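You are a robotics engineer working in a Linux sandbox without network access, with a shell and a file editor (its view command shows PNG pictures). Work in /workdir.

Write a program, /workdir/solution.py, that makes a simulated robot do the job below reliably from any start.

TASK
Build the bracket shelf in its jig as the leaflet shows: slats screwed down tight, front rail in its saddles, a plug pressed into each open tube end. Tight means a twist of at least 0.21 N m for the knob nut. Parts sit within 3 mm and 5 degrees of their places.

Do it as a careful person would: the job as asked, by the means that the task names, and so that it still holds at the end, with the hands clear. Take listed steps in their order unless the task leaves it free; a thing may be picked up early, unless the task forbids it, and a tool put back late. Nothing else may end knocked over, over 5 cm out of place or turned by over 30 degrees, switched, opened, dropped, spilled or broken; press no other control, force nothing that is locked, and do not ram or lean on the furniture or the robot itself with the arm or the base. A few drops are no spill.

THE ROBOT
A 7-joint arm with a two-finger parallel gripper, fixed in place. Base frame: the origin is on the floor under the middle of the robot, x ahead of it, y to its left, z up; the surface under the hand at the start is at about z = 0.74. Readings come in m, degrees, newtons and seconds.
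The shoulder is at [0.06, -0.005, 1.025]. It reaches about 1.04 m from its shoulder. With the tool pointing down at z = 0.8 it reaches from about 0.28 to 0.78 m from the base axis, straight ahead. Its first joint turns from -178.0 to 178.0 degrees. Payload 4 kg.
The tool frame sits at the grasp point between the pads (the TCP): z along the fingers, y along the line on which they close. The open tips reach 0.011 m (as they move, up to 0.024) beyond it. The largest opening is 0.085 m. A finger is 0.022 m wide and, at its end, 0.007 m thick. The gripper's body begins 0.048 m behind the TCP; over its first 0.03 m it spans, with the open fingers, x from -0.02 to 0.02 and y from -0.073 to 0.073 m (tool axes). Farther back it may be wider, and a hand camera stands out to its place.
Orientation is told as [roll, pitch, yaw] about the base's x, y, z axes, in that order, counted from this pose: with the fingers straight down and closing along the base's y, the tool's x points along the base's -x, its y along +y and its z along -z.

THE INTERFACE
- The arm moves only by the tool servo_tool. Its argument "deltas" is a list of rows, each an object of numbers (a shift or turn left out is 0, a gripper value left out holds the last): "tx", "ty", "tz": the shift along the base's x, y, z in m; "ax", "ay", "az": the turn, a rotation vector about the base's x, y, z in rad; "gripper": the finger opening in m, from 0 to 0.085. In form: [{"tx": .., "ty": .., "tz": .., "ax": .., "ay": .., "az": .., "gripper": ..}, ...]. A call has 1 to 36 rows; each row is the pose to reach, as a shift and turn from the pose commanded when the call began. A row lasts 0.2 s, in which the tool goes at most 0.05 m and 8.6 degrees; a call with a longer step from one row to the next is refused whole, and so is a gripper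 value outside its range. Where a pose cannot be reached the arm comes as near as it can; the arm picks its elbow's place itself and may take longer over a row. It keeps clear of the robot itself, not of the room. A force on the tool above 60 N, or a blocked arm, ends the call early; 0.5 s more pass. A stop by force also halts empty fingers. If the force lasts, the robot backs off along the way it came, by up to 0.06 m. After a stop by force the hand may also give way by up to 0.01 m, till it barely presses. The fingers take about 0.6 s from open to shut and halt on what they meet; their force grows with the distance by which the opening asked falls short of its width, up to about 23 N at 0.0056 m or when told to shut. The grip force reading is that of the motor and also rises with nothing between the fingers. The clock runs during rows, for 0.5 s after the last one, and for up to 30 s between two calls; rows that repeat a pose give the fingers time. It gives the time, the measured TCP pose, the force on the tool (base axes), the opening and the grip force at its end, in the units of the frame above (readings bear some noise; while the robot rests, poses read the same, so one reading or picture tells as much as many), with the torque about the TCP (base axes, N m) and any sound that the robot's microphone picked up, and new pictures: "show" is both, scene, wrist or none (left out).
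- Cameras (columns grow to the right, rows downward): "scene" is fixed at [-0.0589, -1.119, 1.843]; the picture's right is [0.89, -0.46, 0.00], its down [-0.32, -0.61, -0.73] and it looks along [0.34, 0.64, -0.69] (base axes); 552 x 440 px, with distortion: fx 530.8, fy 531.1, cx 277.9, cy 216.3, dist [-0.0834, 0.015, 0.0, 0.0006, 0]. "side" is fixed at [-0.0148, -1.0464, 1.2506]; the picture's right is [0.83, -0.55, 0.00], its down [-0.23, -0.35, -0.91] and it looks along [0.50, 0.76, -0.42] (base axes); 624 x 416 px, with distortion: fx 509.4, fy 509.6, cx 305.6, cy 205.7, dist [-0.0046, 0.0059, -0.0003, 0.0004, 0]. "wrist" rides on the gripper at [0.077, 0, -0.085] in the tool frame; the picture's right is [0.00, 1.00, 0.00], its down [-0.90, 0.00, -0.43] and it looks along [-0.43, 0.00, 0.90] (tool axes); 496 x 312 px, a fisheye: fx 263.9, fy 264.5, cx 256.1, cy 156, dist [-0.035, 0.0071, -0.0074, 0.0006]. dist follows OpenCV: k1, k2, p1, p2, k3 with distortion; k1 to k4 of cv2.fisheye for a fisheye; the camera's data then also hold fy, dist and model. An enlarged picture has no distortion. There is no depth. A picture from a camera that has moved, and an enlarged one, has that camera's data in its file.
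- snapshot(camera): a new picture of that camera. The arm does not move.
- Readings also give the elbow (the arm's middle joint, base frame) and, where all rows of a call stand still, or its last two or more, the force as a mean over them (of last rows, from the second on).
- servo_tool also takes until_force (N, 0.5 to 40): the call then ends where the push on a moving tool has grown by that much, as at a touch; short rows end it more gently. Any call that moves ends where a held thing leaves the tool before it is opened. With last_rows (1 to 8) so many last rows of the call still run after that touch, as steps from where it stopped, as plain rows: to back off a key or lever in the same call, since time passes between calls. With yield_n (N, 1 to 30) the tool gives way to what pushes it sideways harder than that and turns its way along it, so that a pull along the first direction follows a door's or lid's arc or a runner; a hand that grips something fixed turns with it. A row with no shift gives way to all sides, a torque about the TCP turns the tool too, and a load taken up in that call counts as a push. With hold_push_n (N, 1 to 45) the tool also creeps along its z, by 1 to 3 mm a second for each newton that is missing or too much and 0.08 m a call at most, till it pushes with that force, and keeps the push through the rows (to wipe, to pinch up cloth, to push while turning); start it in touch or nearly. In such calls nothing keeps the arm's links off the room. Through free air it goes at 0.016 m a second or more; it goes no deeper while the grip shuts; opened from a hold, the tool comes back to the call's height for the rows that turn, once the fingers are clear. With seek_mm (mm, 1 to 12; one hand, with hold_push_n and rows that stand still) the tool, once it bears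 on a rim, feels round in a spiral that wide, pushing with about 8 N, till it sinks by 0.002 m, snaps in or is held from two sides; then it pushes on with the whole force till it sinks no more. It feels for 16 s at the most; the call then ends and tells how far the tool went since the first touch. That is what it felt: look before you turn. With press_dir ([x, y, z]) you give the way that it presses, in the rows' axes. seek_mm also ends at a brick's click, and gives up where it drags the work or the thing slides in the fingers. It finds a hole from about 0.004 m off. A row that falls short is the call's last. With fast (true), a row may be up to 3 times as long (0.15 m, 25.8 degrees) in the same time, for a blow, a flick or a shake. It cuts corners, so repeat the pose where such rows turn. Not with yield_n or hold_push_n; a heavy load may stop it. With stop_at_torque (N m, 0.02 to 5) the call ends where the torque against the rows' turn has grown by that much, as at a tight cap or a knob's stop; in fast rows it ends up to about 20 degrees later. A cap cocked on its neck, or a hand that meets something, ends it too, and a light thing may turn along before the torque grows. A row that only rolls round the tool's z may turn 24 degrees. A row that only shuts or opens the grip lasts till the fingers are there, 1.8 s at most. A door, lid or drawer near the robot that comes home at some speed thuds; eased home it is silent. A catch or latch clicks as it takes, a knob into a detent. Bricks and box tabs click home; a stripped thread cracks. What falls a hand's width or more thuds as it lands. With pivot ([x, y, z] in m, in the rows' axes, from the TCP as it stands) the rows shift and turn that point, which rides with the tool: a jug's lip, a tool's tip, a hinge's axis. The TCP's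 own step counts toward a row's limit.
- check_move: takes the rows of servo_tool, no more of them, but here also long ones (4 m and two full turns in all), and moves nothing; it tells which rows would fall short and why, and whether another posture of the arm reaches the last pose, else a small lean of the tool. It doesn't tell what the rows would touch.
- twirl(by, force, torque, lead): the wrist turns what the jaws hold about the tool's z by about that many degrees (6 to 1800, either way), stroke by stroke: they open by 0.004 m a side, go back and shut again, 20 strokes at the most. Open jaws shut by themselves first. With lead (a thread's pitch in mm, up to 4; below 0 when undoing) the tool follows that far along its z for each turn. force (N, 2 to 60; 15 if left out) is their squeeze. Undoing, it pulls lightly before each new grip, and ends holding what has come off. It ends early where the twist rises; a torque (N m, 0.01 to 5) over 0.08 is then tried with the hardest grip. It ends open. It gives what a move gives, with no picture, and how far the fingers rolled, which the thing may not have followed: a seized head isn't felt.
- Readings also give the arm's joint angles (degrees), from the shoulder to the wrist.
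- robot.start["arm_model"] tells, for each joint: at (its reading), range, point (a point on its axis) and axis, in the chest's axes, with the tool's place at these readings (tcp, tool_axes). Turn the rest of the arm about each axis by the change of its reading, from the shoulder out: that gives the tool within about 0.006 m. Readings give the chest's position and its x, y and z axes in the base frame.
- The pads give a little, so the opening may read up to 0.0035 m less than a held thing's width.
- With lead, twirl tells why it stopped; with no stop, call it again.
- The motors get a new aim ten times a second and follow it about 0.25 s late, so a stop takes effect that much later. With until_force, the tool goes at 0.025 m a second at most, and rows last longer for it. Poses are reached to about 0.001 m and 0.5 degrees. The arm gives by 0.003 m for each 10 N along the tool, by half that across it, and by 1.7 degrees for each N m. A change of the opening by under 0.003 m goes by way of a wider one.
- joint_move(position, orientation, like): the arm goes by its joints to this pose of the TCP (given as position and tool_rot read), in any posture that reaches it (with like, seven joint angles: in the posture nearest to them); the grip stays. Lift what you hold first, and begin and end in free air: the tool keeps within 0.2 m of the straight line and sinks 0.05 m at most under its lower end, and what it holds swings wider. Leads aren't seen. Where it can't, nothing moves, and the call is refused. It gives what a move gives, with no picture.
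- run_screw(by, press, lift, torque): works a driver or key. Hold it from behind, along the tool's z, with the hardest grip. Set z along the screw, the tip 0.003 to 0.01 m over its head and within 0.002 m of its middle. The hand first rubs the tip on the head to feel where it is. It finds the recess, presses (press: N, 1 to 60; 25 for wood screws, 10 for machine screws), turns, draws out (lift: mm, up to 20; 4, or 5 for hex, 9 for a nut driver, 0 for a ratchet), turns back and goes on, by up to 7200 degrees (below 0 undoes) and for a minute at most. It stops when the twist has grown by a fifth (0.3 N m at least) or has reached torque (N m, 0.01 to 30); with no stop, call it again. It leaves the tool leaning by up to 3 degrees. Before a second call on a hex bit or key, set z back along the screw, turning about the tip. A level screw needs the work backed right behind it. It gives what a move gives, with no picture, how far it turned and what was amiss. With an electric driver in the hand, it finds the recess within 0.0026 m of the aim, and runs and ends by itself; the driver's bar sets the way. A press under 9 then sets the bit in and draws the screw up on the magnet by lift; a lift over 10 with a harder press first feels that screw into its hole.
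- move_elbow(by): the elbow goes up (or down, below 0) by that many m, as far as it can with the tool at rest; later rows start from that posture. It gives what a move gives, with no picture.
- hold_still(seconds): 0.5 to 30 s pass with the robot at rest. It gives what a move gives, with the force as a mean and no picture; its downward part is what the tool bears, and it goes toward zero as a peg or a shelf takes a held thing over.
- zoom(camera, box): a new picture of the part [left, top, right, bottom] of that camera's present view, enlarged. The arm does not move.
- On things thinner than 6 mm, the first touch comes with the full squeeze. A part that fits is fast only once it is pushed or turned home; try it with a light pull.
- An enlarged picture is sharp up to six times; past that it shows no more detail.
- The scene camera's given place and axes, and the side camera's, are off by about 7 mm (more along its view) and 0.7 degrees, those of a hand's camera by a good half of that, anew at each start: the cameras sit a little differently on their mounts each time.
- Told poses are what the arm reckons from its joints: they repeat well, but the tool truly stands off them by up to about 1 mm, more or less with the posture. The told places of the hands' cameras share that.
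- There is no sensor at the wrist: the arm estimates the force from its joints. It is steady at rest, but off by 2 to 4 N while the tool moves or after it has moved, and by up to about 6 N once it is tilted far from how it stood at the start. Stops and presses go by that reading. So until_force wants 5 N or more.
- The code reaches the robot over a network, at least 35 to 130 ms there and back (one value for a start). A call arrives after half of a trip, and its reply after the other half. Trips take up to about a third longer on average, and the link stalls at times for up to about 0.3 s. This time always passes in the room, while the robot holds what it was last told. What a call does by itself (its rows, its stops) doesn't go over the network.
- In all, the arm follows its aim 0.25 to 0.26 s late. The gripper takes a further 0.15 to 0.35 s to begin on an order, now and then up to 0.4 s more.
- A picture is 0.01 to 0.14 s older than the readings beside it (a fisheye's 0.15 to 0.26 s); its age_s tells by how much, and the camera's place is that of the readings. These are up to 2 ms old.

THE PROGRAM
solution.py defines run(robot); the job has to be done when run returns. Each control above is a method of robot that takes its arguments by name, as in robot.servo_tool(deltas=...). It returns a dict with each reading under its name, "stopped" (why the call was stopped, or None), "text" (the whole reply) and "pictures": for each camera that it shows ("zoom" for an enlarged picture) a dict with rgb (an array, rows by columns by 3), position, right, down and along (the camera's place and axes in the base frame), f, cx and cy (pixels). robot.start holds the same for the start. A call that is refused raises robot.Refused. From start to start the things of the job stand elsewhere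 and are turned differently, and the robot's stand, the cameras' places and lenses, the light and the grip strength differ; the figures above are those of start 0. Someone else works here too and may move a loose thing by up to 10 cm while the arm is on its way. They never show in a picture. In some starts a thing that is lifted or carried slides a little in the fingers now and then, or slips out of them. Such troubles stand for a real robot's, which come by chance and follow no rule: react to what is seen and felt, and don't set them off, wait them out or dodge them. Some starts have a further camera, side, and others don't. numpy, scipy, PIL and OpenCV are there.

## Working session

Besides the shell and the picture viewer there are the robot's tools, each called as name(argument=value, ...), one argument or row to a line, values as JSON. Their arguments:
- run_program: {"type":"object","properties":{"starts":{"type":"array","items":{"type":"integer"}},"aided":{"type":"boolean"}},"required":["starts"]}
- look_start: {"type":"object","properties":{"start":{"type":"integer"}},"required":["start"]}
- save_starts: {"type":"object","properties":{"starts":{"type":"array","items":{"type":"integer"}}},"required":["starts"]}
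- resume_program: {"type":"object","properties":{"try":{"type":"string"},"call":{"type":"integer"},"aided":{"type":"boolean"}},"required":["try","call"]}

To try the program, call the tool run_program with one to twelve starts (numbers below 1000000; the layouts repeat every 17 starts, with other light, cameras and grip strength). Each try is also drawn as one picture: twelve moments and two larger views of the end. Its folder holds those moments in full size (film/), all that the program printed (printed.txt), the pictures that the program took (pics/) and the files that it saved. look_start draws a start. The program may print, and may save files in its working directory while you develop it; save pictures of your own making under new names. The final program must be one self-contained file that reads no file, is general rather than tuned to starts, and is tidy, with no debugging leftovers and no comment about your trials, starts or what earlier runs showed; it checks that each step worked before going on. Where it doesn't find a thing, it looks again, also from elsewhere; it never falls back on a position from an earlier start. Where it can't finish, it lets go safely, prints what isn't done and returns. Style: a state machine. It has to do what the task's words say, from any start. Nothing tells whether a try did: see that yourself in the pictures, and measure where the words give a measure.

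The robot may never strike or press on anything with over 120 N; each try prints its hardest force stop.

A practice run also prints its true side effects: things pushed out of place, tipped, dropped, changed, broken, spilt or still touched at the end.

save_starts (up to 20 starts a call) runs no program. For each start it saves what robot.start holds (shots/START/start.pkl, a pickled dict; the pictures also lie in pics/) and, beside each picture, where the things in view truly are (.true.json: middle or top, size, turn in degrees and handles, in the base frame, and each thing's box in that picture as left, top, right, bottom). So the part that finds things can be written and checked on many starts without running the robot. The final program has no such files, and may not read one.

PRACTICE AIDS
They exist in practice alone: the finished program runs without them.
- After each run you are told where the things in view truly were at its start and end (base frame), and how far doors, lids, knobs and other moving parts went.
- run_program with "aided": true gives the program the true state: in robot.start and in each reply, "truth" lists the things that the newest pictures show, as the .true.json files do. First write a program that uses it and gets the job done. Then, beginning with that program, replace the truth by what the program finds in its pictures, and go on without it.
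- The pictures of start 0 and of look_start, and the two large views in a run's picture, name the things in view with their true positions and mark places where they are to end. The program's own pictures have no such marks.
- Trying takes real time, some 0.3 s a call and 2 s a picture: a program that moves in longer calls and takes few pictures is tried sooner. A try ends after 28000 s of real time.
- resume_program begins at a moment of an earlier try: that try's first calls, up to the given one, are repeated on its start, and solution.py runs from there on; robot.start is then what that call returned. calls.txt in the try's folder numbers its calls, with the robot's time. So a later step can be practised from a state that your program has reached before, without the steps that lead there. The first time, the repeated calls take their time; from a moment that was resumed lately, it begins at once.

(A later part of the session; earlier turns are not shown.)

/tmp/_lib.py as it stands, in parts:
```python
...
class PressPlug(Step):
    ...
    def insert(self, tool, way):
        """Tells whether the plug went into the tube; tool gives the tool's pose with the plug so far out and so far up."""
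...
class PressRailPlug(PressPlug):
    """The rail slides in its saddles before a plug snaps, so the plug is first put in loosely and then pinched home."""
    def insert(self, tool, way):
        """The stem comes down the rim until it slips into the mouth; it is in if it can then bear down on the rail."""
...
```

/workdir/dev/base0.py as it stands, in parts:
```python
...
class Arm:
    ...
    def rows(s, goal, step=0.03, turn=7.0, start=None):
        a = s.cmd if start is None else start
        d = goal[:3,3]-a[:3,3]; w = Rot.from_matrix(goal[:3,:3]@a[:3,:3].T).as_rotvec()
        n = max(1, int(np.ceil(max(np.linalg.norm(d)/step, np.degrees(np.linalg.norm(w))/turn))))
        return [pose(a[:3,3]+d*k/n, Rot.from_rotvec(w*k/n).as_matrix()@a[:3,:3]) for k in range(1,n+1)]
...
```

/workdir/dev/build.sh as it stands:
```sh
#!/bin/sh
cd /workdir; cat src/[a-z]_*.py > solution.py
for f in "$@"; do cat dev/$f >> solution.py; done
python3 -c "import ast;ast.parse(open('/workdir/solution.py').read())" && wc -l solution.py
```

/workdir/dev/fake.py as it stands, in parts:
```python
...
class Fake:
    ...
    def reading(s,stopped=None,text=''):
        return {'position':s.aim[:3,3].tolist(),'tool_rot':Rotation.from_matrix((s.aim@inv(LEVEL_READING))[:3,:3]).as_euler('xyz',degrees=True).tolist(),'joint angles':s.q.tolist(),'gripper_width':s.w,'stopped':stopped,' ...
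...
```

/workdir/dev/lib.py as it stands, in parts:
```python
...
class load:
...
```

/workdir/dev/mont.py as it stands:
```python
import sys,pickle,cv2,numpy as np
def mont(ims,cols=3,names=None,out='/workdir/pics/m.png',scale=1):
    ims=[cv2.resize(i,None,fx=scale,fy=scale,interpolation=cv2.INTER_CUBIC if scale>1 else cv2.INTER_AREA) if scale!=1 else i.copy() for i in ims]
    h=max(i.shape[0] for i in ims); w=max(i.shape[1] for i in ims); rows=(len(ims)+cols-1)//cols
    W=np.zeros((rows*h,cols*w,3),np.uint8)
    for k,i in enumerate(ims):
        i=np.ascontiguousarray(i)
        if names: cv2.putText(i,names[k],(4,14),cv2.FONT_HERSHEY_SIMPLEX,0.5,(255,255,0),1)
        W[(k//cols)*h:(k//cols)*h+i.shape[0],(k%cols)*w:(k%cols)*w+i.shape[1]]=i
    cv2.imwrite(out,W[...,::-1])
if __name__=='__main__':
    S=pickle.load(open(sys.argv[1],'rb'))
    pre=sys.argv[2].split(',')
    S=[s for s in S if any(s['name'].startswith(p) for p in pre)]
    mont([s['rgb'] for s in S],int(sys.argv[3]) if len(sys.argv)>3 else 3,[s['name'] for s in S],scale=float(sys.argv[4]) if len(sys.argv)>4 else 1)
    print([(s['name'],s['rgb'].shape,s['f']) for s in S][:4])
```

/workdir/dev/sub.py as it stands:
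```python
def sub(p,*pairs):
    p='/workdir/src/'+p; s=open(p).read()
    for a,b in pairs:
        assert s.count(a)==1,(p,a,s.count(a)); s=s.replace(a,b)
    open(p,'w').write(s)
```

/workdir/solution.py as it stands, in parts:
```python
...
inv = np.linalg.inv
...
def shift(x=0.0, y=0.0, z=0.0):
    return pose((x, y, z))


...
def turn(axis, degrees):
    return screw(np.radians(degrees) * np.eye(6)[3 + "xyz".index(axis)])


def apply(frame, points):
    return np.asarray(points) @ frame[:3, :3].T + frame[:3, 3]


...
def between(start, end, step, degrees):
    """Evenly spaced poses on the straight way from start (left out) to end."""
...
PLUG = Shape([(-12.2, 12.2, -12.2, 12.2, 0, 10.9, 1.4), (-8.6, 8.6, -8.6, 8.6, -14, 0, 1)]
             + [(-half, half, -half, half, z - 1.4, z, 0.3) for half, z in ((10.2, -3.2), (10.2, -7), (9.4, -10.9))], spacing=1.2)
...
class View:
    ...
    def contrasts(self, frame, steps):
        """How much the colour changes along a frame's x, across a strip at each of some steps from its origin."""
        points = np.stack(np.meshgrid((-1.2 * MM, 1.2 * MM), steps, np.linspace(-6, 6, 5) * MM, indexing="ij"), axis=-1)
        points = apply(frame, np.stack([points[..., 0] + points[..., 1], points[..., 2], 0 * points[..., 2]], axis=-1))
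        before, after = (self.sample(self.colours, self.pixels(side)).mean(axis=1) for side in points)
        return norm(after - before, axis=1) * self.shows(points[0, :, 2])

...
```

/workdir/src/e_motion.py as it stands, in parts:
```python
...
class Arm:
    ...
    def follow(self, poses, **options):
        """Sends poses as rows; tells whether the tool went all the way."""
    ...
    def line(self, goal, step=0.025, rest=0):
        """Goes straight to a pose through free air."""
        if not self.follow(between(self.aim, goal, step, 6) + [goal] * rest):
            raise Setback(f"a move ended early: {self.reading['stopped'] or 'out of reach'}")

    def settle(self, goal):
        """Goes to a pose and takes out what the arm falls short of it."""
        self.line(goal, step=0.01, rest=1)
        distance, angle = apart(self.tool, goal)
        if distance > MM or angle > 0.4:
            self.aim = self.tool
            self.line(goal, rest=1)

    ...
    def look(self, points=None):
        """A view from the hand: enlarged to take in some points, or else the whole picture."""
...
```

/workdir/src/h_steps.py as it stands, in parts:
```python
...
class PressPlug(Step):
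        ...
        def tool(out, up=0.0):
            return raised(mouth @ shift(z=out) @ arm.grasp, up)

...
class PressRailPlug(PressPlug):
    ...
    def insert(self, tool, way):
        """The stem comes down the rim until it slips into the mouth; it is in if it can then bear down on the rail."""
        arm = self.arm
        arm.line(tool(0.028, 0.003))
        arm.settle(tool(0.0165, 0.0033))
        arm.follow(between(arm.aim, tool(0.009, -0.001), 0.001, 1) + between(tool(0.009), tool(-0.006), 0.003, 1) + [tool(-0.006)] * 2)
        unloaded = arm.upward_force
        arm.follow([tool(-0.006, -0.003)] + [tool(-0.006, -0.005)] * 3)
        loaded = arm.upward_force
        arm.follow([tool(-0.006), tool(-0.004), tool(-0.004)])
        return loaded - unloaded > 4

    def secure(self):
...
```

View /workdir/pics/m.png

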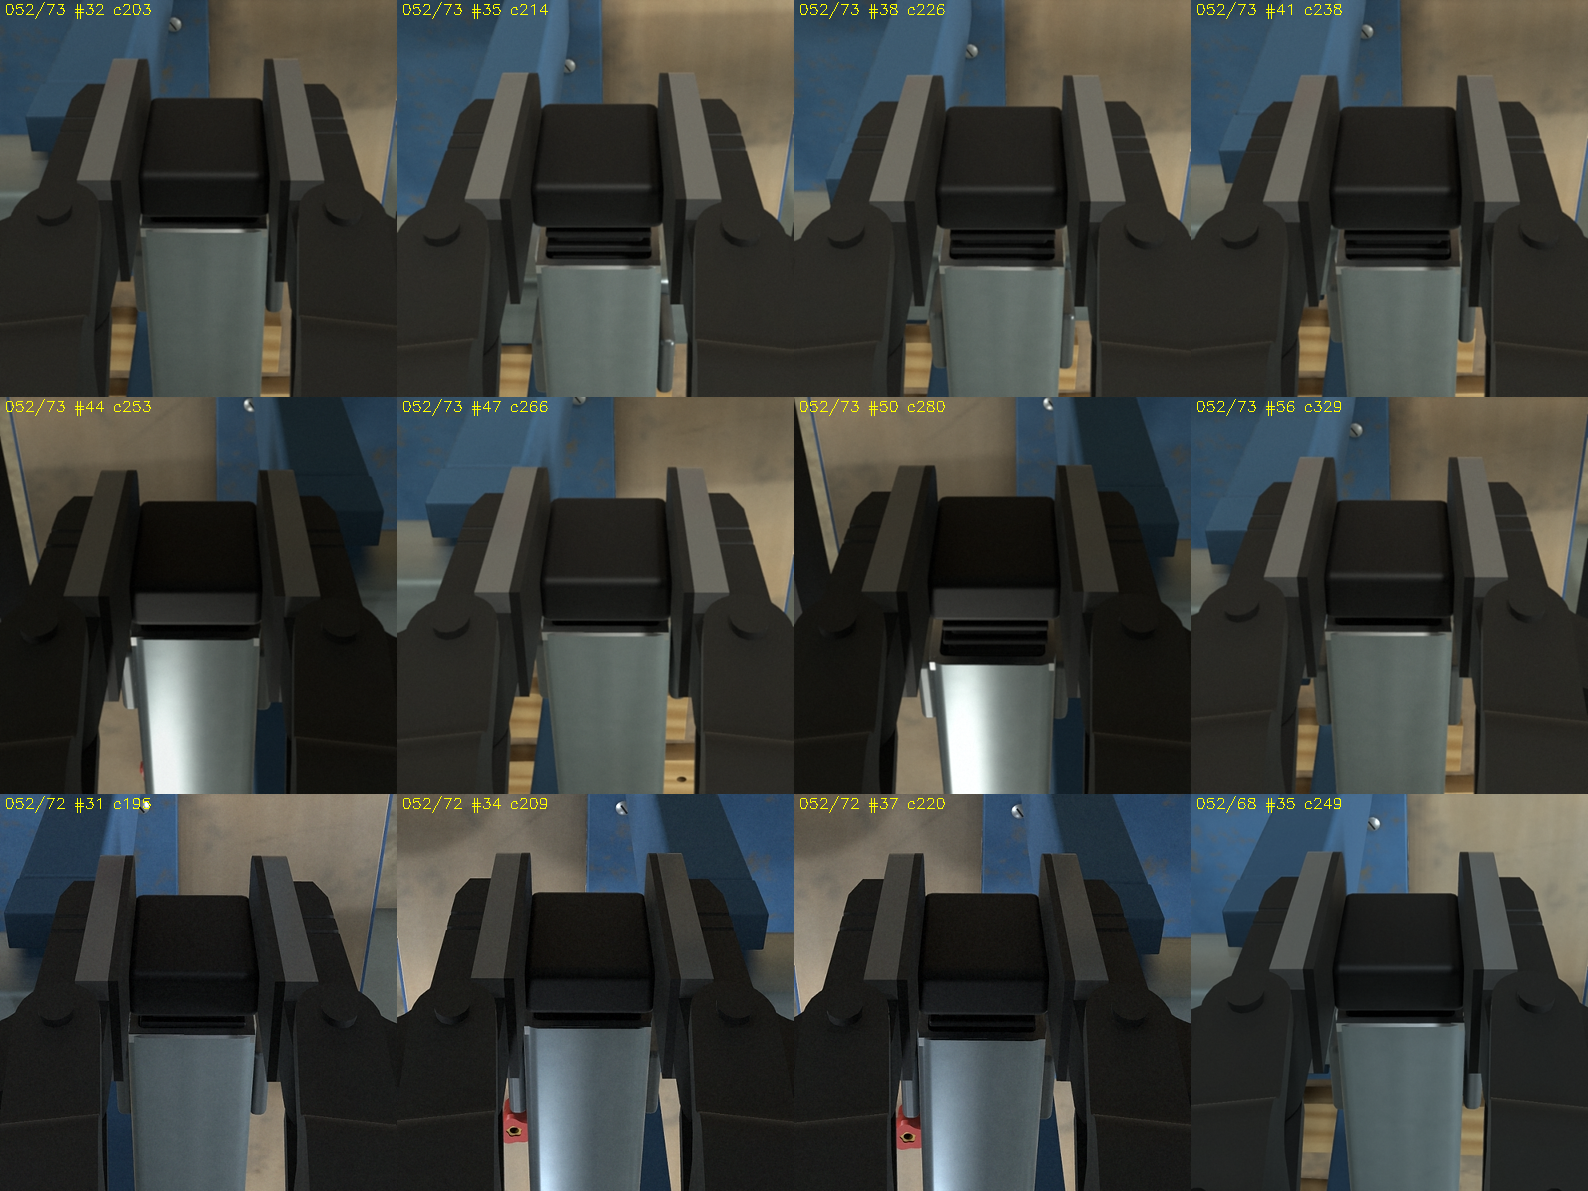

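```bash
cd /workdir; sed -n 1,452p src/f_bench.py
```

```text
# ---------------------------------------------------------------- the bench and what lies on it

TABLE = shift(z=0.74)


def blue(tint):
    return ramp(-tint[..., 1] - tint[..., 2], -0.2, 0.5)


# The cues below take tints that are counted from the bench top's.

def steel(tint):
    warmth = tint[..., 1] + tint[..., 2]
    return np.minimum(ramp(warmth, -0.1, -0.3), ramp(warmth, -0.85, -0.6))


def pine(tint):
    return ramp(tint[..., 2], 0.04, 0.13)


def red(tint):
    return ramp(tint[..., 1], 0.2, 0.5)


def black(tint):
    glossy = np.minimum(ramp(tint[..., 0], 0.3, -0.4), steel(tint - 0.05))
    return np.maximum(glossy, np.minimum(ramp(tint[..., 0], -1.1, -1.4), ramp(tint[..., 1] + tint[..., 2], -0.7, -0.5)))


def paper(tint):
    return np.minimum(ramp(tint[..., 1] + tint[..., 2], -0.05, -0.2), ramp(tint[..., 0], -0.4, -0.1))


LOOKALIKES = {BRACKET, RAIL, PLUG, POCKET, LEAFLET, LEAFLET_STAND}, {SLAT, PEDESTAL}, {KNOB}


class Kind:
    """A kind of part: its shape, its looks, and the ways it can be laid on the bench, the handiest first.

    The shape is the same in symmetry turns about its z, and in rolls turns about its length.
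    """

    def __init__(self, name, count, shape, cue, tone, rests, symmetry=1, rolls=1):
        self.name, self.count, self.shape, self.cue, self.tone = name, count, shape, cue, np.array(tone)
        self.rests, self.symmetry, self.rolls = rests, symmetry, rolls
        self.small = np.ptp(shape.corners, axis=0).max() < 0.05
        self.core = shape.core(0.0015 if self.small else 0.004)

    def righted(self, place):
        """The same place, told with the most upright of the part's like sides on top."""
        middle = self.shape.corners.mean(axis=0)
        return max((place @ about(middle, turn("x", 360 * k / self.rolls)) for k in range(self.rolls)), key=lambda twin: twin[2, 2])

    def mistakable(self, place):
        """Places that look much like this one: a bar rolled over one of its long edges, or a small part at rest in any turn."""
        corners = self.shape.corners
        if self.rolls > 1:
            return [place @ about(end, turn("x", angle)) for end in corners[corners[:, 0] > 0] for angle in (-75, -50, -25, 25, 50, 75)]
        rests = [turned @ rest for turned in spun(TABLE, 12) for rest in self.rests if self.small]
        return [pose((Thing(self.shape, place).middle - Thing(self.shape, rest).middle) * (1, 1, 0)) @ rest for rest in rests]


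def tipped(height, degrees):
    return shift(z=height) @ turn("y", degrees)


PLUG_IN_HOLDER = shift(z=0.020)

BRACKETS = Kind("bracket", 2, BRACKET, steel, WARMER,
                [*(shift(0.11, 0.11 * face, 0.0125) @ turn("x", 90 * face) for face in (-1, 1)), shift(x=0.15) @ tipped(0.0077, -37.9)])
SLATS = Kind("slat", 2, SLAT, pine, (0, -0.2, -0.9), [np.eye(4), shift(z=0.0225) @ turn("x", 55)], symmetry=2, rolls=2)
RAILS = Kind("rail", 1, RAIL, steel, WARMER, [np.eye(4)], symmetry=2, rolls=4)
KNOBS = Kind("knob", 4, KNOB, red, LESS_RED,
             [np.eye(4), tipped(0.010, -77), tipped(0.0145, -95), tipped(0.021, 180)], symmetry=5)
PLUGS = Kind("plug", 6, PLUG, black, (0.6, 0.55, 0.55),
             [tipped(0.0122, -77.5), tipped(0.0125, -90), shift(z=0.014), tipped(0.0109, 180)], symmetry=4)

# How the parts are laid out for the job, and the turns in which they are sought.
LAID_OUT = {BRACKETS: (BRACKETS.rests[:2], range(0, 360, 3)), SLATS: (SLATS.rests[:1], range(0, 180, 2)),
            RAILS: (RAILS.rests, range(0, 180, 2)), KNOBS: (KNOBS.rests[:1], [0]), PLUGS: ([PLUG_IN_HOLDER], range(0, 90, 10))}

# Where the camera looks on a tour: a point in the jig's frame, from how far, and the yaws and leans to choose from.
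TOUR = (((-0.075, 0, 0.08), 0.36, (180,), (20, 30)), ((-0.10, -0.42, 0), 0.40, (-135, -90, -45), (0, 12)),
        ((-0.06, -0.20, 0), 0.40, (-135, -90, -45), (0, 12)), ((-0.075, 0, 0.08), 0.32, (-110, -90), (15, 25)),
        ((-0.24, -0.05, 0), 0.40, (-90, -45, 0), (0, 12)), ((-0.075, 0, 0.08), 0.34, (-20, 0, 20), (-20, -10, 0)),
        ((-0.12, 0.42, 0), 0.40, (-45, 0, 45), (0, 12)), ((-0.10, 0.22, 0), 0.40, (0, 45), (0, 12)),
        ((-0.075, 0, 0.08), 0.32, (45, 65), (15, 25)))
WIDER_TOUR = (((0.2, 0.42, 0), 0.45, (0, 30, 60), (-10, -20, -30)), ((0.2, 0.15, 0), 0.45, (-30, 0, 30), (-10, -20, -30)),
              ((-0.06, 0, 0.03), 0.5, (-90, -110, -70), (-42, -35)), ((-0.075, 0, 0.1), 0.48, (-45, 0, 45), (0, 10, -10)),
              ((-0.08, 0, 0.03), 0.42, (-30, 30, -45, 45), (-40, -30)), ((-0.06, 0, 0.03), 0.5, (90, 110, 70), (-42, -35)),
              ((0.1, -0.45, 0), 0.48, (-60, -30, 0), (-10, -20, -30)))


class Part(Thing):
    """A part of the shelf; it is loose until it has been built in, and doubtful once the hand has failed to take it."""

    doubtful = False

    def __init__(self, kind, place):
        super().__init__(kind.shape, place)
        self.kind, self.loose = kind, True

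    @property
    def upright(self):
        return self.place[2, 2] > 0.95


class Bench:
    """Knows where things are, and takes the hand about among them."""

    def __init__(self, arm):
        self.arm, self.planner = arm, arm.planner
        self.jig, self.top, self.walls = (Thing(shape, np.eye(4)) for shape in (JIG, BENCH, WALLS))
        self.fixtures, self.parts = [self.jig, self.top, self.walls], []

    def place_jig(self, place):
        self.jig.place = self.top.place = self.walls.place = place

    def things(self, *left_out):
        return [thing for thing in self.fixtures + self.parts if thing not in left_out]

    def solids(self):
        return [thing for thing in self.things() if thing.shape is not UNSEEN]

    def standing(self, *left_out):
        """What rises far enough from the bench to hide things."""
        return [thing for thing in self.things(self.top, self.walls, *left_out)
                if thing.corners[:, 2].max() > self.jig.place[2, 3] + 0.06]

    def loose(self, kind):
        return [part for part in self.parts if part.kind is kind and part.loose]

    def missing(self, kind):
        return kind.count - sum(part.kind is kind for part in self.parts)

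    def risk(self, points):
        """How bad a fall from some points would be: the higher and the nearer to an open edge of the bench, the worse."""
        x, y, z = apply(inv(self.jig.place), points).T
        return z + 4 * np.clip(0.05 + 0.3 * z - np.minimum(x - BENCH_AREA[0], y - BENCH_AREA[2]), 0, None)

    def heap(self, part):
        """A part, and after it the loose parts close by it from the top down."""
        points = apply(part.place, part.shape.points(0.01))
        near = [other for other in self.parts if other.loose and other is not part and other.distance(points).min() < 0.028]
        return [part, *sorted(near, key=lambda other: -other.middle[2])]

    def buried(self, part):
        """Whether a loose part lies on this one."""
        lifted = apply(raised(part.place, 0.012), part.shape.points(0.004))
        return any(other.distance(lifted).min() < -0.004 for other in self.heap(part)[1:])

    def slides(self, part):
        """Level shifts that a part has room for; first those that leave it freest, and in easy reach."""
        points, others = apply(part.place, part.shape.points(0.01)), self.things(part, self.top)
        fixed = [thing for thing in others if thing not in self.heap(part)]
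        options = []
        for frame, length in itertools.product(spun(self.jig.place, 12), (0.04, 0.08)):
            slide = length * frame[:3, 0]
            gaps = self.planner.gaps(points + np.linspace(0, 1, 9)[:, None, None] * slide, 0, fixed)
            if gaps.min() > min(gaps[0], 0) - 0.003:
                room, middle = self.planner.gaps((points + slide)[:, None], 0, others).mean(), part.middle + slide
                options.append((self.risk(middle) + 0.3 * max(norm(middle[:2]), 0.6) - room, slide))
        return [slide for _, slide in sorted(options, key=lambda option: option[0])]

    def free_places(self, kind, rest, spacing):
        """For spots on the bench top, the nearest to the hand first, the turns in which a part has room to rest there.

        The smaller the spacing of the spots, the more turns are tried and the less room will do.
        """
        x0, x1, y0, y1 = BENCH_AREA
        room, others = spacing * (1.375 if kind.small else 0.625), self.things(self.top)
        spots = [self.jig.place @ shift(x, y) for x in np.arange(x0, x1, spacing) for y in np.arange(y0, y1, spacing)]
        turns = np.array([turned @ rest for turned in spun(np.eye(4), round(0.32 / spacing))])
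        points = np.array([apply(turned, kind.shape.points(0.025)) for turned in turns])
        for spot in sorted(spots, key=lambda spot: norm(spot[:3, 3] - self.arm.aim[:3, 3])):
            x, y, z = (points + (inv(self.jig.place) @ spot)[:3, 3]).T
            inside = (np.minimum(x - x0, y - y0) - z).min(axis=0) > room / 2
            if inside.any() and self.planner.gaps(spot[None, None, :3, 3], 0, others) > room:
                free = inside & (self.planner.gaps(apply(spot, points), 0, others) > room)
                if free.any():
                    yield spot @ turns[free]

    def cost(self, tools, onward=()):
        """How awkward it is for the arm to follow some poses and then the handiest of some onward ways."""
        balls, things = self.arm.balls(), self.things()
        cost, joints = self.planner.posture(tools, self.arm.joints, balls, things)
        if joints is None or not onward:
            return cost
        return cost + min(self.planner.posture(way, joints, balls, things)[0] for way in onward)

    def ways_out(self, tool):
        """Straight ways from a pose into the open, the best first."""
        balls, things = self.arm.balls(), self.solids()
        back = -tool[:3, 2]
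        ways = [UP, back, back * (1, 1, 0) + 0.05 * UP] + [frame[:3, 0] + 0.1 * UP for frame in spun(self.jig.place, 8)]
        options = []
        for way in ways:
            line = [pose(length * way / norm(way)) @ tool for length in np.arange(0, 0.25, 0.01)]
            gaps = self.planner.hand_gap(line, balls, things)
            options += [(gaps[end] - gaps[0] - 0.001 * end, line[:end + 1:2]) for end in (4, 8, 12, 18, 24)
                        if gaps[:end].min() > min(gaps[0] - MM, 0.008)]
        return [line for gain, line in sorted(options, key=lambda option: -option[0]) if gain > 0]

    def withdraw(self):
        """Takes the hand straight out into the open, if it is not there."""
        arm = self.arm
        for line in self.ways_out(arm.aim):
            if self.planner.can_follow(arm.joints, line, arm.balls(), self.solids()):
                return arm.line(line[-1], step=0.015)

    def get_to(self, tools):
        """Takes the tool to the first of some poses, in a posture from which it can follow the rest; tells whether there was a way."""
        arm, things = self.arm, self.things()

        def posture(poses):
            return self.planner.posture(poses, arm.joints, arm.balls(), things)[1]

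        joints = posture(tools)
        if joints is None or arm.travel(tools[0], joints, things, self.risk):
            return joints is not None
        self.withdraw()
        entries = ((line[-1], posture([*line[::-1], *tools])) for line in [*self.ways_out(tools[0]), tools[:1]])
        for entry, joints in itertools.islice((pair for pair in entries if pair[1] is not None), 3):
            if arm.travel(entry, joints, things, self.risk):
                arm.line(tools[0], step=0.015)
                return True
        return False

    def go(self, tools):
        if not self.get_to(tools):
            raise Setback("there is no free way for the arm")

    def look_from(self, tools, points=None):
        """A view from the handiest of some poses, or None if none can be reached."""
        gaps = self.planner.hand_gap(tools, self.arm.balls(), self.things())
        costs = np.array([self.cost([tool]) if gap > 0.025 else np.inf for tool, gap in zip(tools, gaps)])
        costs += [(slant(tool) / 15) ** 2 for tool in tools]
        for index in np.argsort(costs)[:2]:
            if np.isfinite(costs[index]) and self.get_to([tools[index]]):
                return self.arm.look(points)
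        return None

    @contextlib.contextmanager
    def keeping_clear_of(self, *things):
        self.fixtures += things
        try:
            yield
        finally:
            self.fixtures = [thing for thing in self.fixtures if thing not in things]

    def tour(self, stops):
        """Views from well above anything that may lie on the bench."""
        self.arm.open_to(0.085)
        with self.keeping_clear_of(Thing(UNSEEN, self.jig.place)):
            views = [self.look_from([viewpoint(self.jig.place @ pose(point), distance, yaw, lean) for yaw in yaws for lean in leans])
                     for point, distance, yaws, leans in stops]
        return [view for view in views if view]

    def close_ups(self, part, count=3):
        """Enlarged views of a part from directions well apart, with as little in the way as may be."""
        middle, core, others = part.middle, apply(part.place, part.kind.core), self.things(part)
        frame = pose(middle, self.jig.place[:3, :3])
        around = np.vstack([part.corners + step for step in (-0.015, 0.015)])
        tools = [viewpoint(frame, distance, yaw, lean) for distance in ((0.2, 0.28, 0.4) if part.kind.small else (0.3, 0.38))
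                 for yaw in range(0, 360, 30) for lean in (25, 0, -25, -45)]
        eyes = np.array([(tool @ MOUNT)[:3, 3] for tool in tools])
        open_view = np.array([np.mean(~np.any([other.hides(core, eye) for other in others], axis=0)) for eye in eyes])
        distances = norm(eyes - middle, axis=1)
        directions, merit, views = (eyes - middle) / distances[:, None], open_view / max(open_view.max(), 0.3) - distances, []
        while len(views) < count and merit.max() > -0.1:
            best = np.flatnonzero(merit > merit.max() - 0.15)
            view = self.look_from([tools[index] for index in best], around)
            if view is None:
                merit[best] = -1
            else:
                views.append(view)
                way = view.camera[:3, 3] - middle
                merit -= 2 * np.clip(directions @ way / norm(way) - 0.6, 0, None)
        return views


class Finder:
    """Finds the jig and the parts in the hand camera's views, and enters them on the bench."""

    def __init__(self, bench):
        self.bench, self.arm = bench, bench.arm
        self.wood = None    # the bench top's tint

    def spot_jig(self, picture):
        """Finds about where the jig stands from a picture of the whole scene."""
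        view = View(picture, camera_place(picture))
        found = Plan([view], TABLE, (0, 1.0, -0.9, 0.6), 0.011, 0.006).search(blue, JIG, np.eye(4), range(0, 360, 5), band=0.015)
        if not found:
            raise Setback("the jig is not in sight")
        turned = [found[0][1] @ about((-0.078, 0, 0), turn("z", angle)) for angle in (0, 90, 180, 270)]
        self.bench.place_jig(max((cover(view, blue(tints(view.rgb)), JIG, place) for place in turned), key=lambda pair: pair[0])[1])

    def calibrate(self, views):
        """Finds the jig exactly, and how the hand camera sits: the jig tells its turn, the fingers its shift."""
        place = cover(views[0], blue(tints(views[0].rgb)), JIG, self.bench.jig.place)[1]
        place, agreement, error = fit_edges(views, JIG, place, (10, 10, 1, 0, 0, 2), (15, 10, 6, 4, 2), WARMER,
                                            mount_doubt=(4, 4, 5, 0.5, 0.5, 0.5))
        for _ in range(3):
            fingers = [View(view.picture, MOUNT @ self.arm.mount_error @ error) for view in views]
            shifted = fit_edges(fingers, pad_edges(self.arm.opening), np.eye(4), np.zeros(6), (2, 1, 0.7), BRIGHTER,
                                mount_doubt=(2, 2, 2, 0, 0, 0))[2]
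            for view in views:
                view.camera = view.camera @ shifted
            place, agreement, turned = fit_edges(views, JIG, place, (3, 3, 3, 0.1, 0.1, 1), (3, 1.5, 1.5), WARMER,
                                                 mount_doubt=(0, 0, 0, 0.5, 0.5, 0.5))
            error = error @ shifted @ turned
        if agreement < 0.5:
            raise Setback("the jig is not where the fixed camera shows it")
        self.bench.place_jig(place)
        self.arm.mount_error = self.arm.mount_error @ error

    def find_leaflet(self, views):
        jig = self.bench.jig
        plan = Plan(views, jig.place, BENCH_AREA, 0, 0.004, [jig])
        self.wood = np.median(plan.tints[plan.seen], axis=0)
        feet = plan.search(lambda tint: paper(tint - self.wood), LEAFLET_FOOT, np.eye(4), range(-30, 31, 2), band=0.012)
        fits = [fit_edges(views, LEAFLET, foot @ LEAFLET_LEAN, (10, 10, 0, 0, 2, 3), (20, 10, 5, 3), things=[jig], axes=foot)
                for _, foot in feet[:5]]
        place, agreement, _ = max(fits, key=lambda result: result[1], default=(None, 0, None))
        if agreement > 0.45:
            self.bench.fixtures += [Thing(LEAFLET, place), Thing(LEAFLET_STAND, place @ inv(LEAFLET_LEAN))]

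    def evidence(self, view, part):
        """What each pixel says for or against a part being there; steel mirrors its surroundings, so little speaks against it."""
        bench, cue = self.bench, part.kind.cue
        group = next(group for group in LOOKALIKES if part.shape in group)
        explained = view.silhouette([view.hand] + [thing for thing in bench.things(part) if thing.shape in group], margin=1)
        evidence = cue(tints(view.rgb) - self.wood)
        counted = view.silhouette([Thing(BENCH_TILES, bench.top.place)]) & ~explained
        return cv2.morphologyEx(np.where(evidence < 0, 0.7 if cue is steel else 2, counted) * evidence, cv2.MORPH_OPEN, np.ones((3, 3)))

    def colour_share(self, part, views):
        """How much of a part shows its colour in the views, as far as it is in sight."""
        core, others = apply(part.place, part.kind.core), self.bench.things(part, self.bench.top)
        cues = np.concatenate([map_coordinates(part.kind.cue(tints(view.rgb) - self.wood), view.pixels(core).T[::-1], order=0)
                               [view.shows(core, others)] for view in views])
        return np.mean(cues > 0) if len(cues) else 0.0

    def tone(self, part):
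        """The change of colour across a part's outline, which is known only where it lies on the bare bench top."""
        jig = self.bench.jig
        return part.kind.tone * (part.corners[:, 2].max() < jig.place[2, 3] + 0.04 and jig.distance(part.middle) > 0.025)

    def fit(self, part, views, guesses, doubt, reaches, others):
        """The place and agreement of a part's edges from each guess; the best is also tried slid along its length."""
        def fitted(guess):
            axes = pose(Thing(part.shape, guess).middle, self.bench.jig.place[:3, :3])
            return fit_edges(views, part.shape, guess, doubt, reaches, self.tone(part), others, axes)[:2]

        fits = list(map(fitted, guesses))
        best = int(np.argmax([agreement for _, agreement in fits]))
        slid = slid_along(views, part.shape, fits[best][0], self.tone(part), others)
        if slid is not fits[best][0]:
            fits[best] = fitted(slid)
        return fits

    def confirm(self, part, views, doubt=3.0):
        """Tells whether a part at rest is seen at about its known place, and if so corrects that."""
        views = sorted(views, key=lambda view: norm(view.camera[:3, 3] - part.middle))[:3]
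        tilt, spin = 0 if self.tone(part).any() else 2, 30 if part.kind is KNOBS else 4
        (place, agreement), = self.fit(part, views, [part.place], (doubt, doubt, 0.7, tilt, tilt, spin), (2 * doubt, doubt, 2, 1.2, 1),
                                       self.bench.standing(part))
        known, part.place = part.place, place
        if agreement < 0.35 or self.colour_share(part, views) < 0.4:
            part.place = known
        return part.place is place

    def find_laid_out(self, views):
        """Enters the parts that lie the way they are laid out for the job."""
        bench = self.bench
        plan = Plan(views, bench.jig.place, BENCH_AREA, 0.02, 0.003, bench.standing())
        for kind, (rests, turns) in LAID_OUT.items():
            found = [pair for rest in rests for pair in plan.search(lambda tint: kind.cue(tint - self.wood), kind.shape, rest, turns)]
            for score, place in sorted(found, key=lambda pair: -pair[0]):
                if not bench.missing(kind) or score < 0.45:
                    break
                part, points = Part(kind, place), apply(place, kind.shape.points(0.008))
                overlap = max((np.mean(other.distance(points) < 0.002) for other in bench.parts), default=0)
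                if overlap < 0.15 and self.confirm(part, views, 4.0):
                    bench.parts.append(part)
        bench.fixtures += [Thing(PEDESTAL, plug.place) for plug in bench.loose(PLUGS)]

    def survey(self):
        """The first look over the bench."""
        views = self.bench.tour(TOUR)
        if len(views) < 4:
            raise Setback("the bench cannot be looked over")
        self.calibrate(views)
        self.find_leaflet(views)
        self.find_laid_out(views)

    def hull(self, part, views, low, high, cell):
        """The support for a part within some limits in the jig's frame."""
        bench, evidences = self.bench, [self.evidence(view, part) for view in views]
        return Hull(views, evidences, bench.jig.place, low, high, cell, bench.things(part, bench.top, bench.walls))

    def identify(self, part, overviews=()):
        """Looks closely round the known place of a part; tells whether it is there, however it lies, and if so corrects its place."""
        bench, kind = self.bench, part.kind
        views = bench.close_ups(part)
        if len(views) < 2:
            return False
        corners = apply(inv(bench.jig.place), part.corners)
        margin, cell, more = (0.02, 0.0012, ()) if kind.small else (0.05, 0.004, overviews)
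        hull = self.hull(part, [*views, *more], np.maximum(corners.min(axis=0) - margin, (-1, -1, 0)), corners.max(axis=0) + margin, cell)

        def best_of(guesses):
            fits = self.fit(part, views, guesses, (3, 3, 3, 8, 8, 8), (6, 4, 3, 2, 1.5, 1) if kind.small else (10, 7, 5, 3, 2, 1.5),
                            bench.things(part, bench.top))
            return max(fits, key=lambda fit: fit[1] + 0.3 * hull.score(kind.core, fit[0]))

        place, agreement = best_of([place for _, place in hull.search(kind.core, 12)])
        if agreement < 0.75:
            place, agreement = best_of([place, *kind.mistakable(place)])
        part.place, part.doubtful = kind.righted(place), False
        return agreement > 0.35 and self.colour_share(part, views) > (0.8 if kind.small else 0.4)

    def hunt(self, kind, views):
        """Enters the missing parts of a kind, wherever and however they have come to lie."""
        bench = self.bench
        hull = self.hull(Part(kind, np.eye(4)), views, *BENCH_SPACE, 0.007)
        for _ in range(10):
            score, place = hull.search(kind.core, 1)[0]
            if not bench.missing(kind) or score < 0.05:
                break
            part = Part(kind, place)
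            hull.clear(part)
            bench.parts.append(part)
            seen = False
            try:
                seen = self.identify(part, views)
            finally:
                if not seen:
                    bench.parts.remove(part)

    def search(self):
        """Looks over the bench anew: forgets the loose parts that have gone, and finds the missing ones."""
        bench = self.bench
        views = bench.tour(TOUR + WIDER_TOUR)
        if not any(thing.shape is LEAFLET for thing in bench.fixtures):
            self.find_leaflet(views)
        bench.parts = [part for part in bench.parts
                       if not part.loose or (not part.doubtful and self.confirm(part, views)) or self.identify(part, views)]
        for kind in filter(bench.missing, LAID_OUT):
            self.hunt(kind, views)
```

```bash
cd /workdir; cat > /tmp/e.py <<'EOF'
exec(open('/workdir/dev/sub.py').read())
sub('h_steps.py',('''        """The stem comes down the rim until it slips into the mouth; it is in if it can then bear down on the rail."""
        arm = self.arm
        arm.line(tool(0.028, 0.003))
        arm.settle(tool(0.0165, 0.0033))
        arm.follow(between(arm.aim, tool(0.009, -0.001), 0.001, 1) + between(tool(0.009), tool(-0.006), 0.003, 1) + [tool(-0.006)] * 2)
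        unloaded = arm.upward_force
        arm.follow([tool(-0.006, -0.003)] + [tool(-0.006, -0.005)] * 3)
        loaded = arm.upward_force
        arm.follow([tool(-0.006), tool(-0.004), tool(-0.004)])
        return loaded - unloaded > 4
''','''        """The stem weaves down across the rim until it slips into the mouth; it is in when the rail's end is seen close to the cap."""
        arm = self.arm
        arm.line(tool(0.028, 0.003))
        arm.settle(tool(0.0165, 0.0033))
        for start, end in ((0.0165, 0.002), (0.002, -0.007)):
            descent = np.linspace((start, 0.0033), (end + 0.004, -0.0015), 25)
            weave = [tool(out, up) @ shift(y=0.0017 * np.sin(k * np.pi / 3)) for k, (out, up) in enumerate(descent)]
            arm.follow(weave + [tool(end + 0.002, -0.001)] + [tool(end)] * 3)
            gap = self.gap()
            if gap < 0.0065:
                arm.follow([tool(end - gap / 2, -0.001), tool(end - gap, -0.001)] + [tool(end - gap)] * 2)
                return True
        return False

    def gap(self):
        """How far behind the held plug's cap the top of the rail is seen to begin."""
        arm, gaps = self.arm, np.arange(0.001, 0.02, 0.0005)
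        view = arm.look(apply(arm.aim @ inv(arm.grasp), 2 * PLUG.corners))
        return gaps[view.contrasts(arm.aim @ inv(arm.grasp) @ shift(x=0.0125) @ turn("y", 90), gaps).argmax()]
'''))
sub('e_motion.py',('''    @property
    def upward_force(self):
        """The force that pushes the tool up, as a mean if the tool has rested."""
        return self.reading.get("mean force", self.reading["ft_force"])[2]

''',''))
EOF
python3 /tmp/e.py; grep -n upward_force src/* dev/*.py | head; dev/build.sh; awk 'length>140' solution.py | head; python3 -m pyflakes solution.py 2>&1 | head; cat dev/fake.py | head -80; cat dev/fast.py; cat dev/dbg.py
```

```text
2190 solution.py
python3.13: No module named pyflakes
exec(open('/workdir/dev/lib.py').read())
import inspect
JT=pickle.load(open('/workdir/dev/jigs_true.pkl','rb'))
def true_parts(k):
    J=shift(JT[k%17][0],JT[k%17][1],0.74)@turn('z',JT[k%17][2]); parts=[]
    T=[]
    for kk in (k%17,k%17+17):
        for t in truth(kk):
            if not any(s['name']==t['name'] and norm(np.array(s['centre'])-t['centre'])<0.01 for s in T): T.append(t)
    for t in T:
        c=np.array(t['centre']); n=t['name']
        if n=='shelf bracket':
            far=min((inv(J)@[*u['centre'],1])[1] for u in T if u['name']==n)>=(inv(J)@[*c,1])[1]-1e-9
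            p=turn('z',JT[k%17][2]+5+180*far)@turn('x',-90); m=Thing(BRACKET,np.eye(4)).middle
            parts.append(Part(BRACKETS,pose(c)@p@pose(-m)))
        else:
            kind={'pine slat':SLATS,'front rail':RAILS,'knob nut':KNOBS,'tube plug':PLUGS}[n]
            parts.append(Part(kind,shift(c[0],c[1],0.76 if kind is PLUGS else 0.74)@turn('z',t['yaw'])))
    return J,parts
LAY=pickle.load(open('/workdir/dev/layouts.pkl','rb'))
class Fake:
    class Refused(Exception): pass
    def __init__(s,k):
        s.start=start(k); s.K=Kinematics(s.start); s.q=np.array(s.start['joint angles']); s.w=0.085; s.t=0
        s.aim=s.K.forward(s.q)[0][0]; s.job=None; s.worst=[]; s.target=None
    def reading(s,stopped=None,text=''):
        return {'position':s.aim[:3,3].tolist(),'tool_rot':Rotation.from_matrix((s.aim@inv(LEVEL_READING))[:3,:3]).as_euler('xyz',degrees=True).tolist(),'joint angles':s.q.tolist(),'gripper_width':s.w,'stopped':stopped,'text':text,'t':s.t,'mean force':[0,0,0],'ft_force':[0,0,0]}
    def watch(s,qs):
        b=s.job.bench; tools=s.K.forward(qs)[0]; balls=hand_balls(s.w)
        th=[t for t in b.things() if t.shape is not UNSEEN and not (isinstance(t,Part) and norm(t.distance(s.aim[None,:3,3]))<0.03 and s.w<0.056 and s.job.arm.shut)]
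        g=min(b.planner.hand_gap(tools,balls,th).min(), b.planner.arm_gap(qs,balls,th).min())
        if g<-0.0003: s.worst.append((round(g*1000,1),s.job.step.name,[f.function for f in inspect.stack()[4:8]]))
    def servo_tool(s,deltas,**o):
        a=s.aim; qs=[]; text=''
        for r in deltas:
            v=np.array([r[k] for k in ('tx','ty','tz','ax','ay','az')])
            T=pose(a[:3,3]+v[:3],cv2.Rodrigues(v[3:])[0]@a[:3,:3]); q=s.K.refine(s.q,T); s.t+=0.2
            if s.K.margins(q).min()<2 and s.K.postures(T) is not None:
                P=s.K.postures(T); P=P[(s.K.margins(P).min(axis=1)>2)&(np.abs(P-s.q).max(axis=1)<25)]
                if len(P): q=s.K.refine(P[np.abs(P-s.q).max(axis=1).argmin()],T); print('   (limit)',s.job.step.name)
            if apart(s.K.forward(q)[0][0],T)[0]>0.002 or s.K.margins(q).min()<-3: text='short'; break
            s.q,s.aim=q,T; qs.append(q)
            if 'gripper' in r: s.w=r['gripper'] if r['gripper'] else s.target
        s.t+=0.6
        if qs: s.watch(np.array(qs))
        return s.reading(None,text)
    def joint_move(s,position,orientation,like):
        T=pose(position,Rotation.from_euler('xyz',orientation,degrees=True).as_matrix())@LEVEL_READING
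        q=s.K.refine(np.array(like),T); s.t+=0.75+np.abs(q-s.q).max()/20
        s.watch(np.linspace(s.q,q,20)); s.q,s.aim=q,T; return s.reading()
    def twirl(s,**k): s.w=0.037; return s.reading('torque asked for')
    def snapshot(s,camera): return {'pictures':{camera:None},'text':''}
def _survey(self):
    self.bench.place_jig(self.J); self.bench.tour(TOUR); self.bench.parts=self.true; b=self.bench
    b.fixtures+=[Thing(PEDESTAL,p.place) for p in b.loose(PLUGS) if abs(p.place[2,3]-0.76)<1e-6]
    b.fixtures.append(Thing(LEAFLET,self.J@self.leaf@LEAFLET_LEAN))
LEAF=shift(0.13,-0.33,0)
Finder.survey=_survey; Finder.spot_jig=lambda s,p:None
Finder.confirm=lambda s,*a,**k:True
Finder.identify=lambda s,part,o=():len(s.bench.close_ups(part))>=2 or print('   few close-ups') or True
def _search(s):
    n=len(s.bench.tour(TOUR+WIDER_TOUR))
    if n<14: print('   tour views',n)
Finder.search=_search
Hand.check_grasp=lambda s,v:None
Step.locate=lambda s,view,shape,place,doubt=0:place
Step.offset=lambda s,*a:np.zeros(3)
class V:
    def __init__(s,c): s.camera=c
Arm.look=lambda s,points=None:V(s.aim@MOUNT)
def _feel(s,goal,force,step=0.005):
    who=inspect.stack()[1].function
    over={'stand_up':0.009,'lower':0.003,'drag':0.008}.get(who,0)
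    if not s.follow(between(s.aim,raised(goal,over),step,3)): print('   short in',who)
    return over>0
Arm.feel=_feel
def _press(s,tool,way): s.arm.line(tool(0)); s.arm.heard='snap' if type(s) is PressPlug else ''; return True
PressPlug.insert=PressRailPlug.insert=_press
_ph=PressRailPlug.push_home
def _ph2(s): _ph(s); s.arm.heard='snap'

def _sec(self): self.hand.release(back=0.04)
ScrewKnob.secure=_sec
ScrewKnob.check=lambda self: True

import pickle, time
np.set_printoptions(precision=4, suppress=True, linewidth=170)
SHOTS = []
LOG=open('log.txt','a',buffering=1)
def log(*a): print(*a,file=LOG)
def heading(T): return np.degrees(np.arctan2(T[1,0],T[0,0]))
def xyh(T): return np.r_[T[:3,3]*1000, heading(T)].round(2)
def six(T): return np.r_[T[:3,3]*1000, np.degrees(Rotation.from_matrix(T[:3,:3]).as_rotvec())].round(2)
def tail(r): return ' | '.join(l[:200] for l in r['text'].split('\n') if l.strip() and (':' not in l[:16] or any(k in l for k in ('stop','press','sound','heard'))) and not l.startswith('joints allow'))
_look = Arm.look
def _rec(self, *a, **k):
    v = _look(self, *a, **k)
    SHOTS.append(dict(name=f"{len(SHOTS)}", rgb=v.picture['rgb'], f=v.picture['f'], picture={k_:x for k_,x in v.picture.items()}, camera=v.camera.copy(), mount=self.mount_error.copy(), tool=self.aim.copy(), opening=self.opening, t=self.reading['t'], call=NCALL[0]))
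    return v
Arm.look = _rec
_call = Arm.call
NCALL=[0]
VERBOSE=[True]
def _logged(self, control, **k):
    r = _call(self, control, **k); NCALL[0]+=1
    if VERBOSE[0] and 'position' in r:
        opts={a:b for a,b in k.items() if a not in('deltas','position','orientation','like')}
        log(f"  [{NCALL[0]}] {control[:5]} {len(k.get('deltas',[])) or ''} {opts or ''} t={r['t']} p={np.round(np.array(r['position'])*1000,1).tolist()} F={r['ft_force']} w={r['gripper_width']*1000:.1f}".replace(', ',' '), tail(r))
    return r
Arm.call = _logged
def save(): pickle.dump(SHOTS, open('shots.pkl','wb'))
SCENE_CAMS={}
def peek(arm, name, pt, half=40, cam='side'):
    if cam not in SCENE_CAMS: SCENE_CAMS[cam]=arm.robot.snapshot(camera=cam)['pictures'][cam]; NCALL[0]+=1
    p=SCENE_CAMS[cam]; u=View(p,camera_place(p)).pixels(np.array([pt]))[0]
    u=np.clip(u,[half,half*0.7],np.array(p['rgb'].shape[1::-1])-[half,half*0.7])
    z=arm.robot.zoom(camera=cam,box=[int(u[0]-half),int(u[1]-half*0.7),int(u[0]+half),int(u[1]+half*0.7)])['pictures']['zoom']; NCALL[0]+=1
    SHOTS.append(dict(name=f"{len(SHOTS)}{name}", rgb=z['rgb'], f=z['f'], picture=z, camera=camera_place(z), call=NCALL[0]))
import io, base64, zlib
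def _names():
    return {id(v):k for k,v in globals().items() if isinstance(v,(type,Shape,Kind,Grip)) or callable(v) and getattr(v,'__globals__',None) is globals()}
def snap(job,name):
    names=_names(); robot=job.arm.robot
    class P(pickle.Pickler):
        def persistent_id(s,o):
            return 'ROBOT' if o is robot else names.get(id(o))
    f=io.BytesIO(); job.arm.reading={k:v for k,v in job.arm.reading.items() if k!='pictures'}
    job.arm.lens=dict(job.arm.lens,rgb=job.arm.lens['rgb']*0); P(f).dump((job,NCALL[0]))
    open(f'state_{name}.pkl','wb').write(f.getvalue()); log('STATE',name,'call',NCALL[0],'t',job.arm.reading['t'])
def restore(robot):
    class U(pickle.Unpickler):
        def persistent_load(s,k): return robot if k=='ROBOT' else globals()[k]
    jobs=[U(io.BytesIO(zlib.decompress(base64.b64decode(s)))).load() for s in STATE]
    job,NCALL[0]=min(jobs,key=lambda j:abs(j[0].arm.reading['t']-robot.start.get('t',0))+100*norm(np.array(j[0].arm.reading['position'])-robot.start.get('position',0)))
    return job
_fit=fit_edges
def fit_edges(views,shape,place,doubt,*a,**k):
    r=_fit(views,shape,place,doubt,*a,**k)
    if VERBOSE[0] and len(views)==1:
        ax=k.get('axes'); ax=place if ax is None else ax
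        log('  fit',_names().get(id(shape)),six(inv(ax)@r[0]@inv(place)@ax),round(r[1],2))
        if SHOTS: SHOTS[-1].setdefault('fits',[]).append((_names().get(id(shape)),r[0],place))
    return r
_offset=Step.offset
def _j(self,views,*a):
    r=_offset(self,views,*a); log('  offset',self.name,(r*1000).round(1)); return r
Step.offset=_j
_share=Finder.colour_share
def _s(self,part,views):
    r=_share(self,part,views); log('  share',part.kind.name,len(views),round(r,2)); return r
Finder.colour_share=_s
_ident=Finder.identify
def _i(self,part,*o):
    a=part.middle; n=len(SHOTS); r=_ident(self,part,*o); log('  IDENTIFY',part.kind.name,r,'from',(a*1000).round(),'to',(part.middle*1000).round(),'up',part.place[2,:3].round(2),'shots',n,len(SHOTS))
    for s in SHOTS[n:]: s.setdefault('fits',[]).append((_names().get(id(part.shape)),part.place,None))
    return r
Finder.identify=_i
```

```bash
cd /workdir; cat > /tmp/g.py <<'EOF'
exec(open('/workdir/dev/lib.py').read())
class A: pass
for run,idx in (('052_start73',(32,35,38,41,44,47,50,56)),('052_start72',(31,34,37,40)),('052_start68',(35,))):
    V=load(run)
    for i in idx:
        s=V.S[i]; a=A(); a.aim=s['tool']; a.grasp=inv(s['plug'])@s['tool']; a.look=lambda p:V[i]
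        st=A(); st.arm=a
        print(run,i,s['trial'],round(PressRailPlug.gap(st)*1000,1))
# rows
class R:
    def __init__(s): s.aim=np.eye(4)
    def line(s,g): s.aim=g
    settle=line
    def follow(s,rows): print(len(rows),np.round([r[:3,3]*1000 for r in rows[:3]+rows[-6:]],1).tolist()); s.aim=rows[-1]
st=A(); st.arm=R(); g=[0.011,0.003]; st.gap=lambda:g.pop(0)
print(PressRailPlug.insert(st,lambda out,up=0.0:shift(out,0,up),None))
EOF
timeout 200 python3 /tmp/g.py; tail -25 dev/fake.py | cut -c1-200; timeout 280 python3 dev/fake.py 1 6 2>&1 | tail -12 | cut -c1-220
```

```text
052_start73 32 (0, 0, 0) 1.5
052_start73 35 (1.5, 0, 0) 8.0
052_start73 38 (0, 1, 0) 8.0
052_start73 41 (0, -1, 0) 8.5
052_start73 44 (1.5, 2, 0) 2.5
052_start73 47 (1.5, -2, 0) 1.5
052_start73 50 (0, 1.7, 0) 11.0
052_start73 56 (1.5, 3, 0) 1.5
052_start72 31 (0, 0, 0) 3.0
052_start72 34 (1.5, 0, 0) 2.0
052_start72 37 (0, 1, 0) 5.5
052_start72 40 (0, -1, 0) 2.0
052_start68 35 (0, 0, 0) 1.0
29 [[16.5, 0.0, 3.3], [16.1, 1.5, 3.1], [15.6, 1.5, 2.9], [6.4, -1.5, -1.3], [6.0, -0.0, -1.5], [4.0, 0.0, -1.0], [2.0, 0.0, 0.0], [2.0, 0.0, 0.0], [2.0, 0.0, 0.0]]
29 [[2.0, 0.0, 3.3], [1.8, 1.5, 3.1], [1.6, 1.5, 2.9], [-2.8, -1.5, -1.3], [-3.0, -0.0, -1.5], [-5.0, 0.0, -1.0], [-7.0, 0.0, 0.0], [-7.0, 0.0, 0.0], [-7.0, 0.0, 0.0]]
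4 [[-8.5, 0.0, -1.0], [-10.0, 0.0, -1.0], [-10.0, 0.0, 0.0], [-8.5, 0.0, -1.0], [-10.0, 0.0, -1.0], [-10.0, 0.0, 0.0], [-10.0, 0.0, 0.0]]
True
_pick=Hand.pick
def pick(s,part,grip,*a,**k):
    s.arm.robot.target=grip.width; r=_pick(s,part,grip,*a,**k)
    if r and slant(s.arm.aim)>7 and grip not in (PLUG_ASLANT,PLUG_BY_SIDE): print(f'   {part.kind.name} taken at slant {slant(s.arm.aim):.0f}')
    return r
Hand.pick=pick
_pd=Hand.put_down
def pd(s,*a):
    p=s.arm.held; o=s.origin; _pd(s,*a); J=inv(s.bench.jig.place)
    if p.kind is not PLUGS or 'ALL' in globals(): print('   put',p.kind.name,xyh(J@o).round(),'->',xyh(J@p.place).round(),'up',p.place[2,2].round(2))
Hand.put_down=pd
_re=Job.rearrange
def rearr(s):
    t0=time.time(); a=xyh(inv(s.bench.jig.place)@s.step.part.place); r=_re(s); print('   rearranged',s.step.name,a.round(),'->',xyh(inv(s.bench.jig.place)@s.step.part.place).round(),'up',s.step.part.p

def make(k):
    R=Fake(k); job=Job(R); R.job=job; job.finder.J,job.finder.true=true_parts(k); L=LAY.get(k%17,{}); job.finder.leaf=L.get('leaf',LEAF)
    for p,t in zip([p for p in job.finder.true if p.kind is BRACKETS],L.get('br',())): p.place=t
    return R,job
def attach(job):
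    R=Fake(0); R.K=job.arm.planner.kinematics; R.q=job.arm.joints; R.aim=R.K.forward(R.q)[0][0]; R.w=job.arm.opening; R.job=job; job.arm.robot=R; job.arm.aim=R.aim; job.arm.reading=R.reading(); return
if __name__=='__main__' and len(sys.argv)>1:
    for k in map(int,sys.argv[1:]):
        t0=time.time(); R,job=make(k); print('layout',k,len(job.finder.true)); job.run()
        print('   sim',round(R.t),'cpu',round(time.time()-t0),'hits',R.worst[:6],flush=True)
layout 1 15
   knob taken at slant 15
   put knob [-131. -176.    0. -172.] -> [-155. -395.    0.  135.] up 1.0
   plug taken at slant 30
   put rail [-84. 420.   0.  -1.] -> [ 45. 365.   0. -90.] up 1.0
   sim 666 cpu 36 hits [(np.float64(-3.1), "plug in the rail's left end", ['open_to', 'push_home', '_ph2', 'secure']), (np.float64(-3.1), "plug in the rail's right end", ['open_to', 'push_home', '_ph2', 'secure'])]
layout 6 15
   sim 573 cpu 29 hits [(np.float64(-3.1), "plug in the rail's left end", ['open_to', 'push_home', '_ph2', 'secure']), (np.float64(-3.1), "plug in the rail's right end", ['open_to', 'push_home', '_ph2', 'secure'])]
```

```bash
cd /workdir; dev/build.sh; cp -r src old/src_10; cp solution.py old/solution_053.py
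```

```text
2190 solution.py
```

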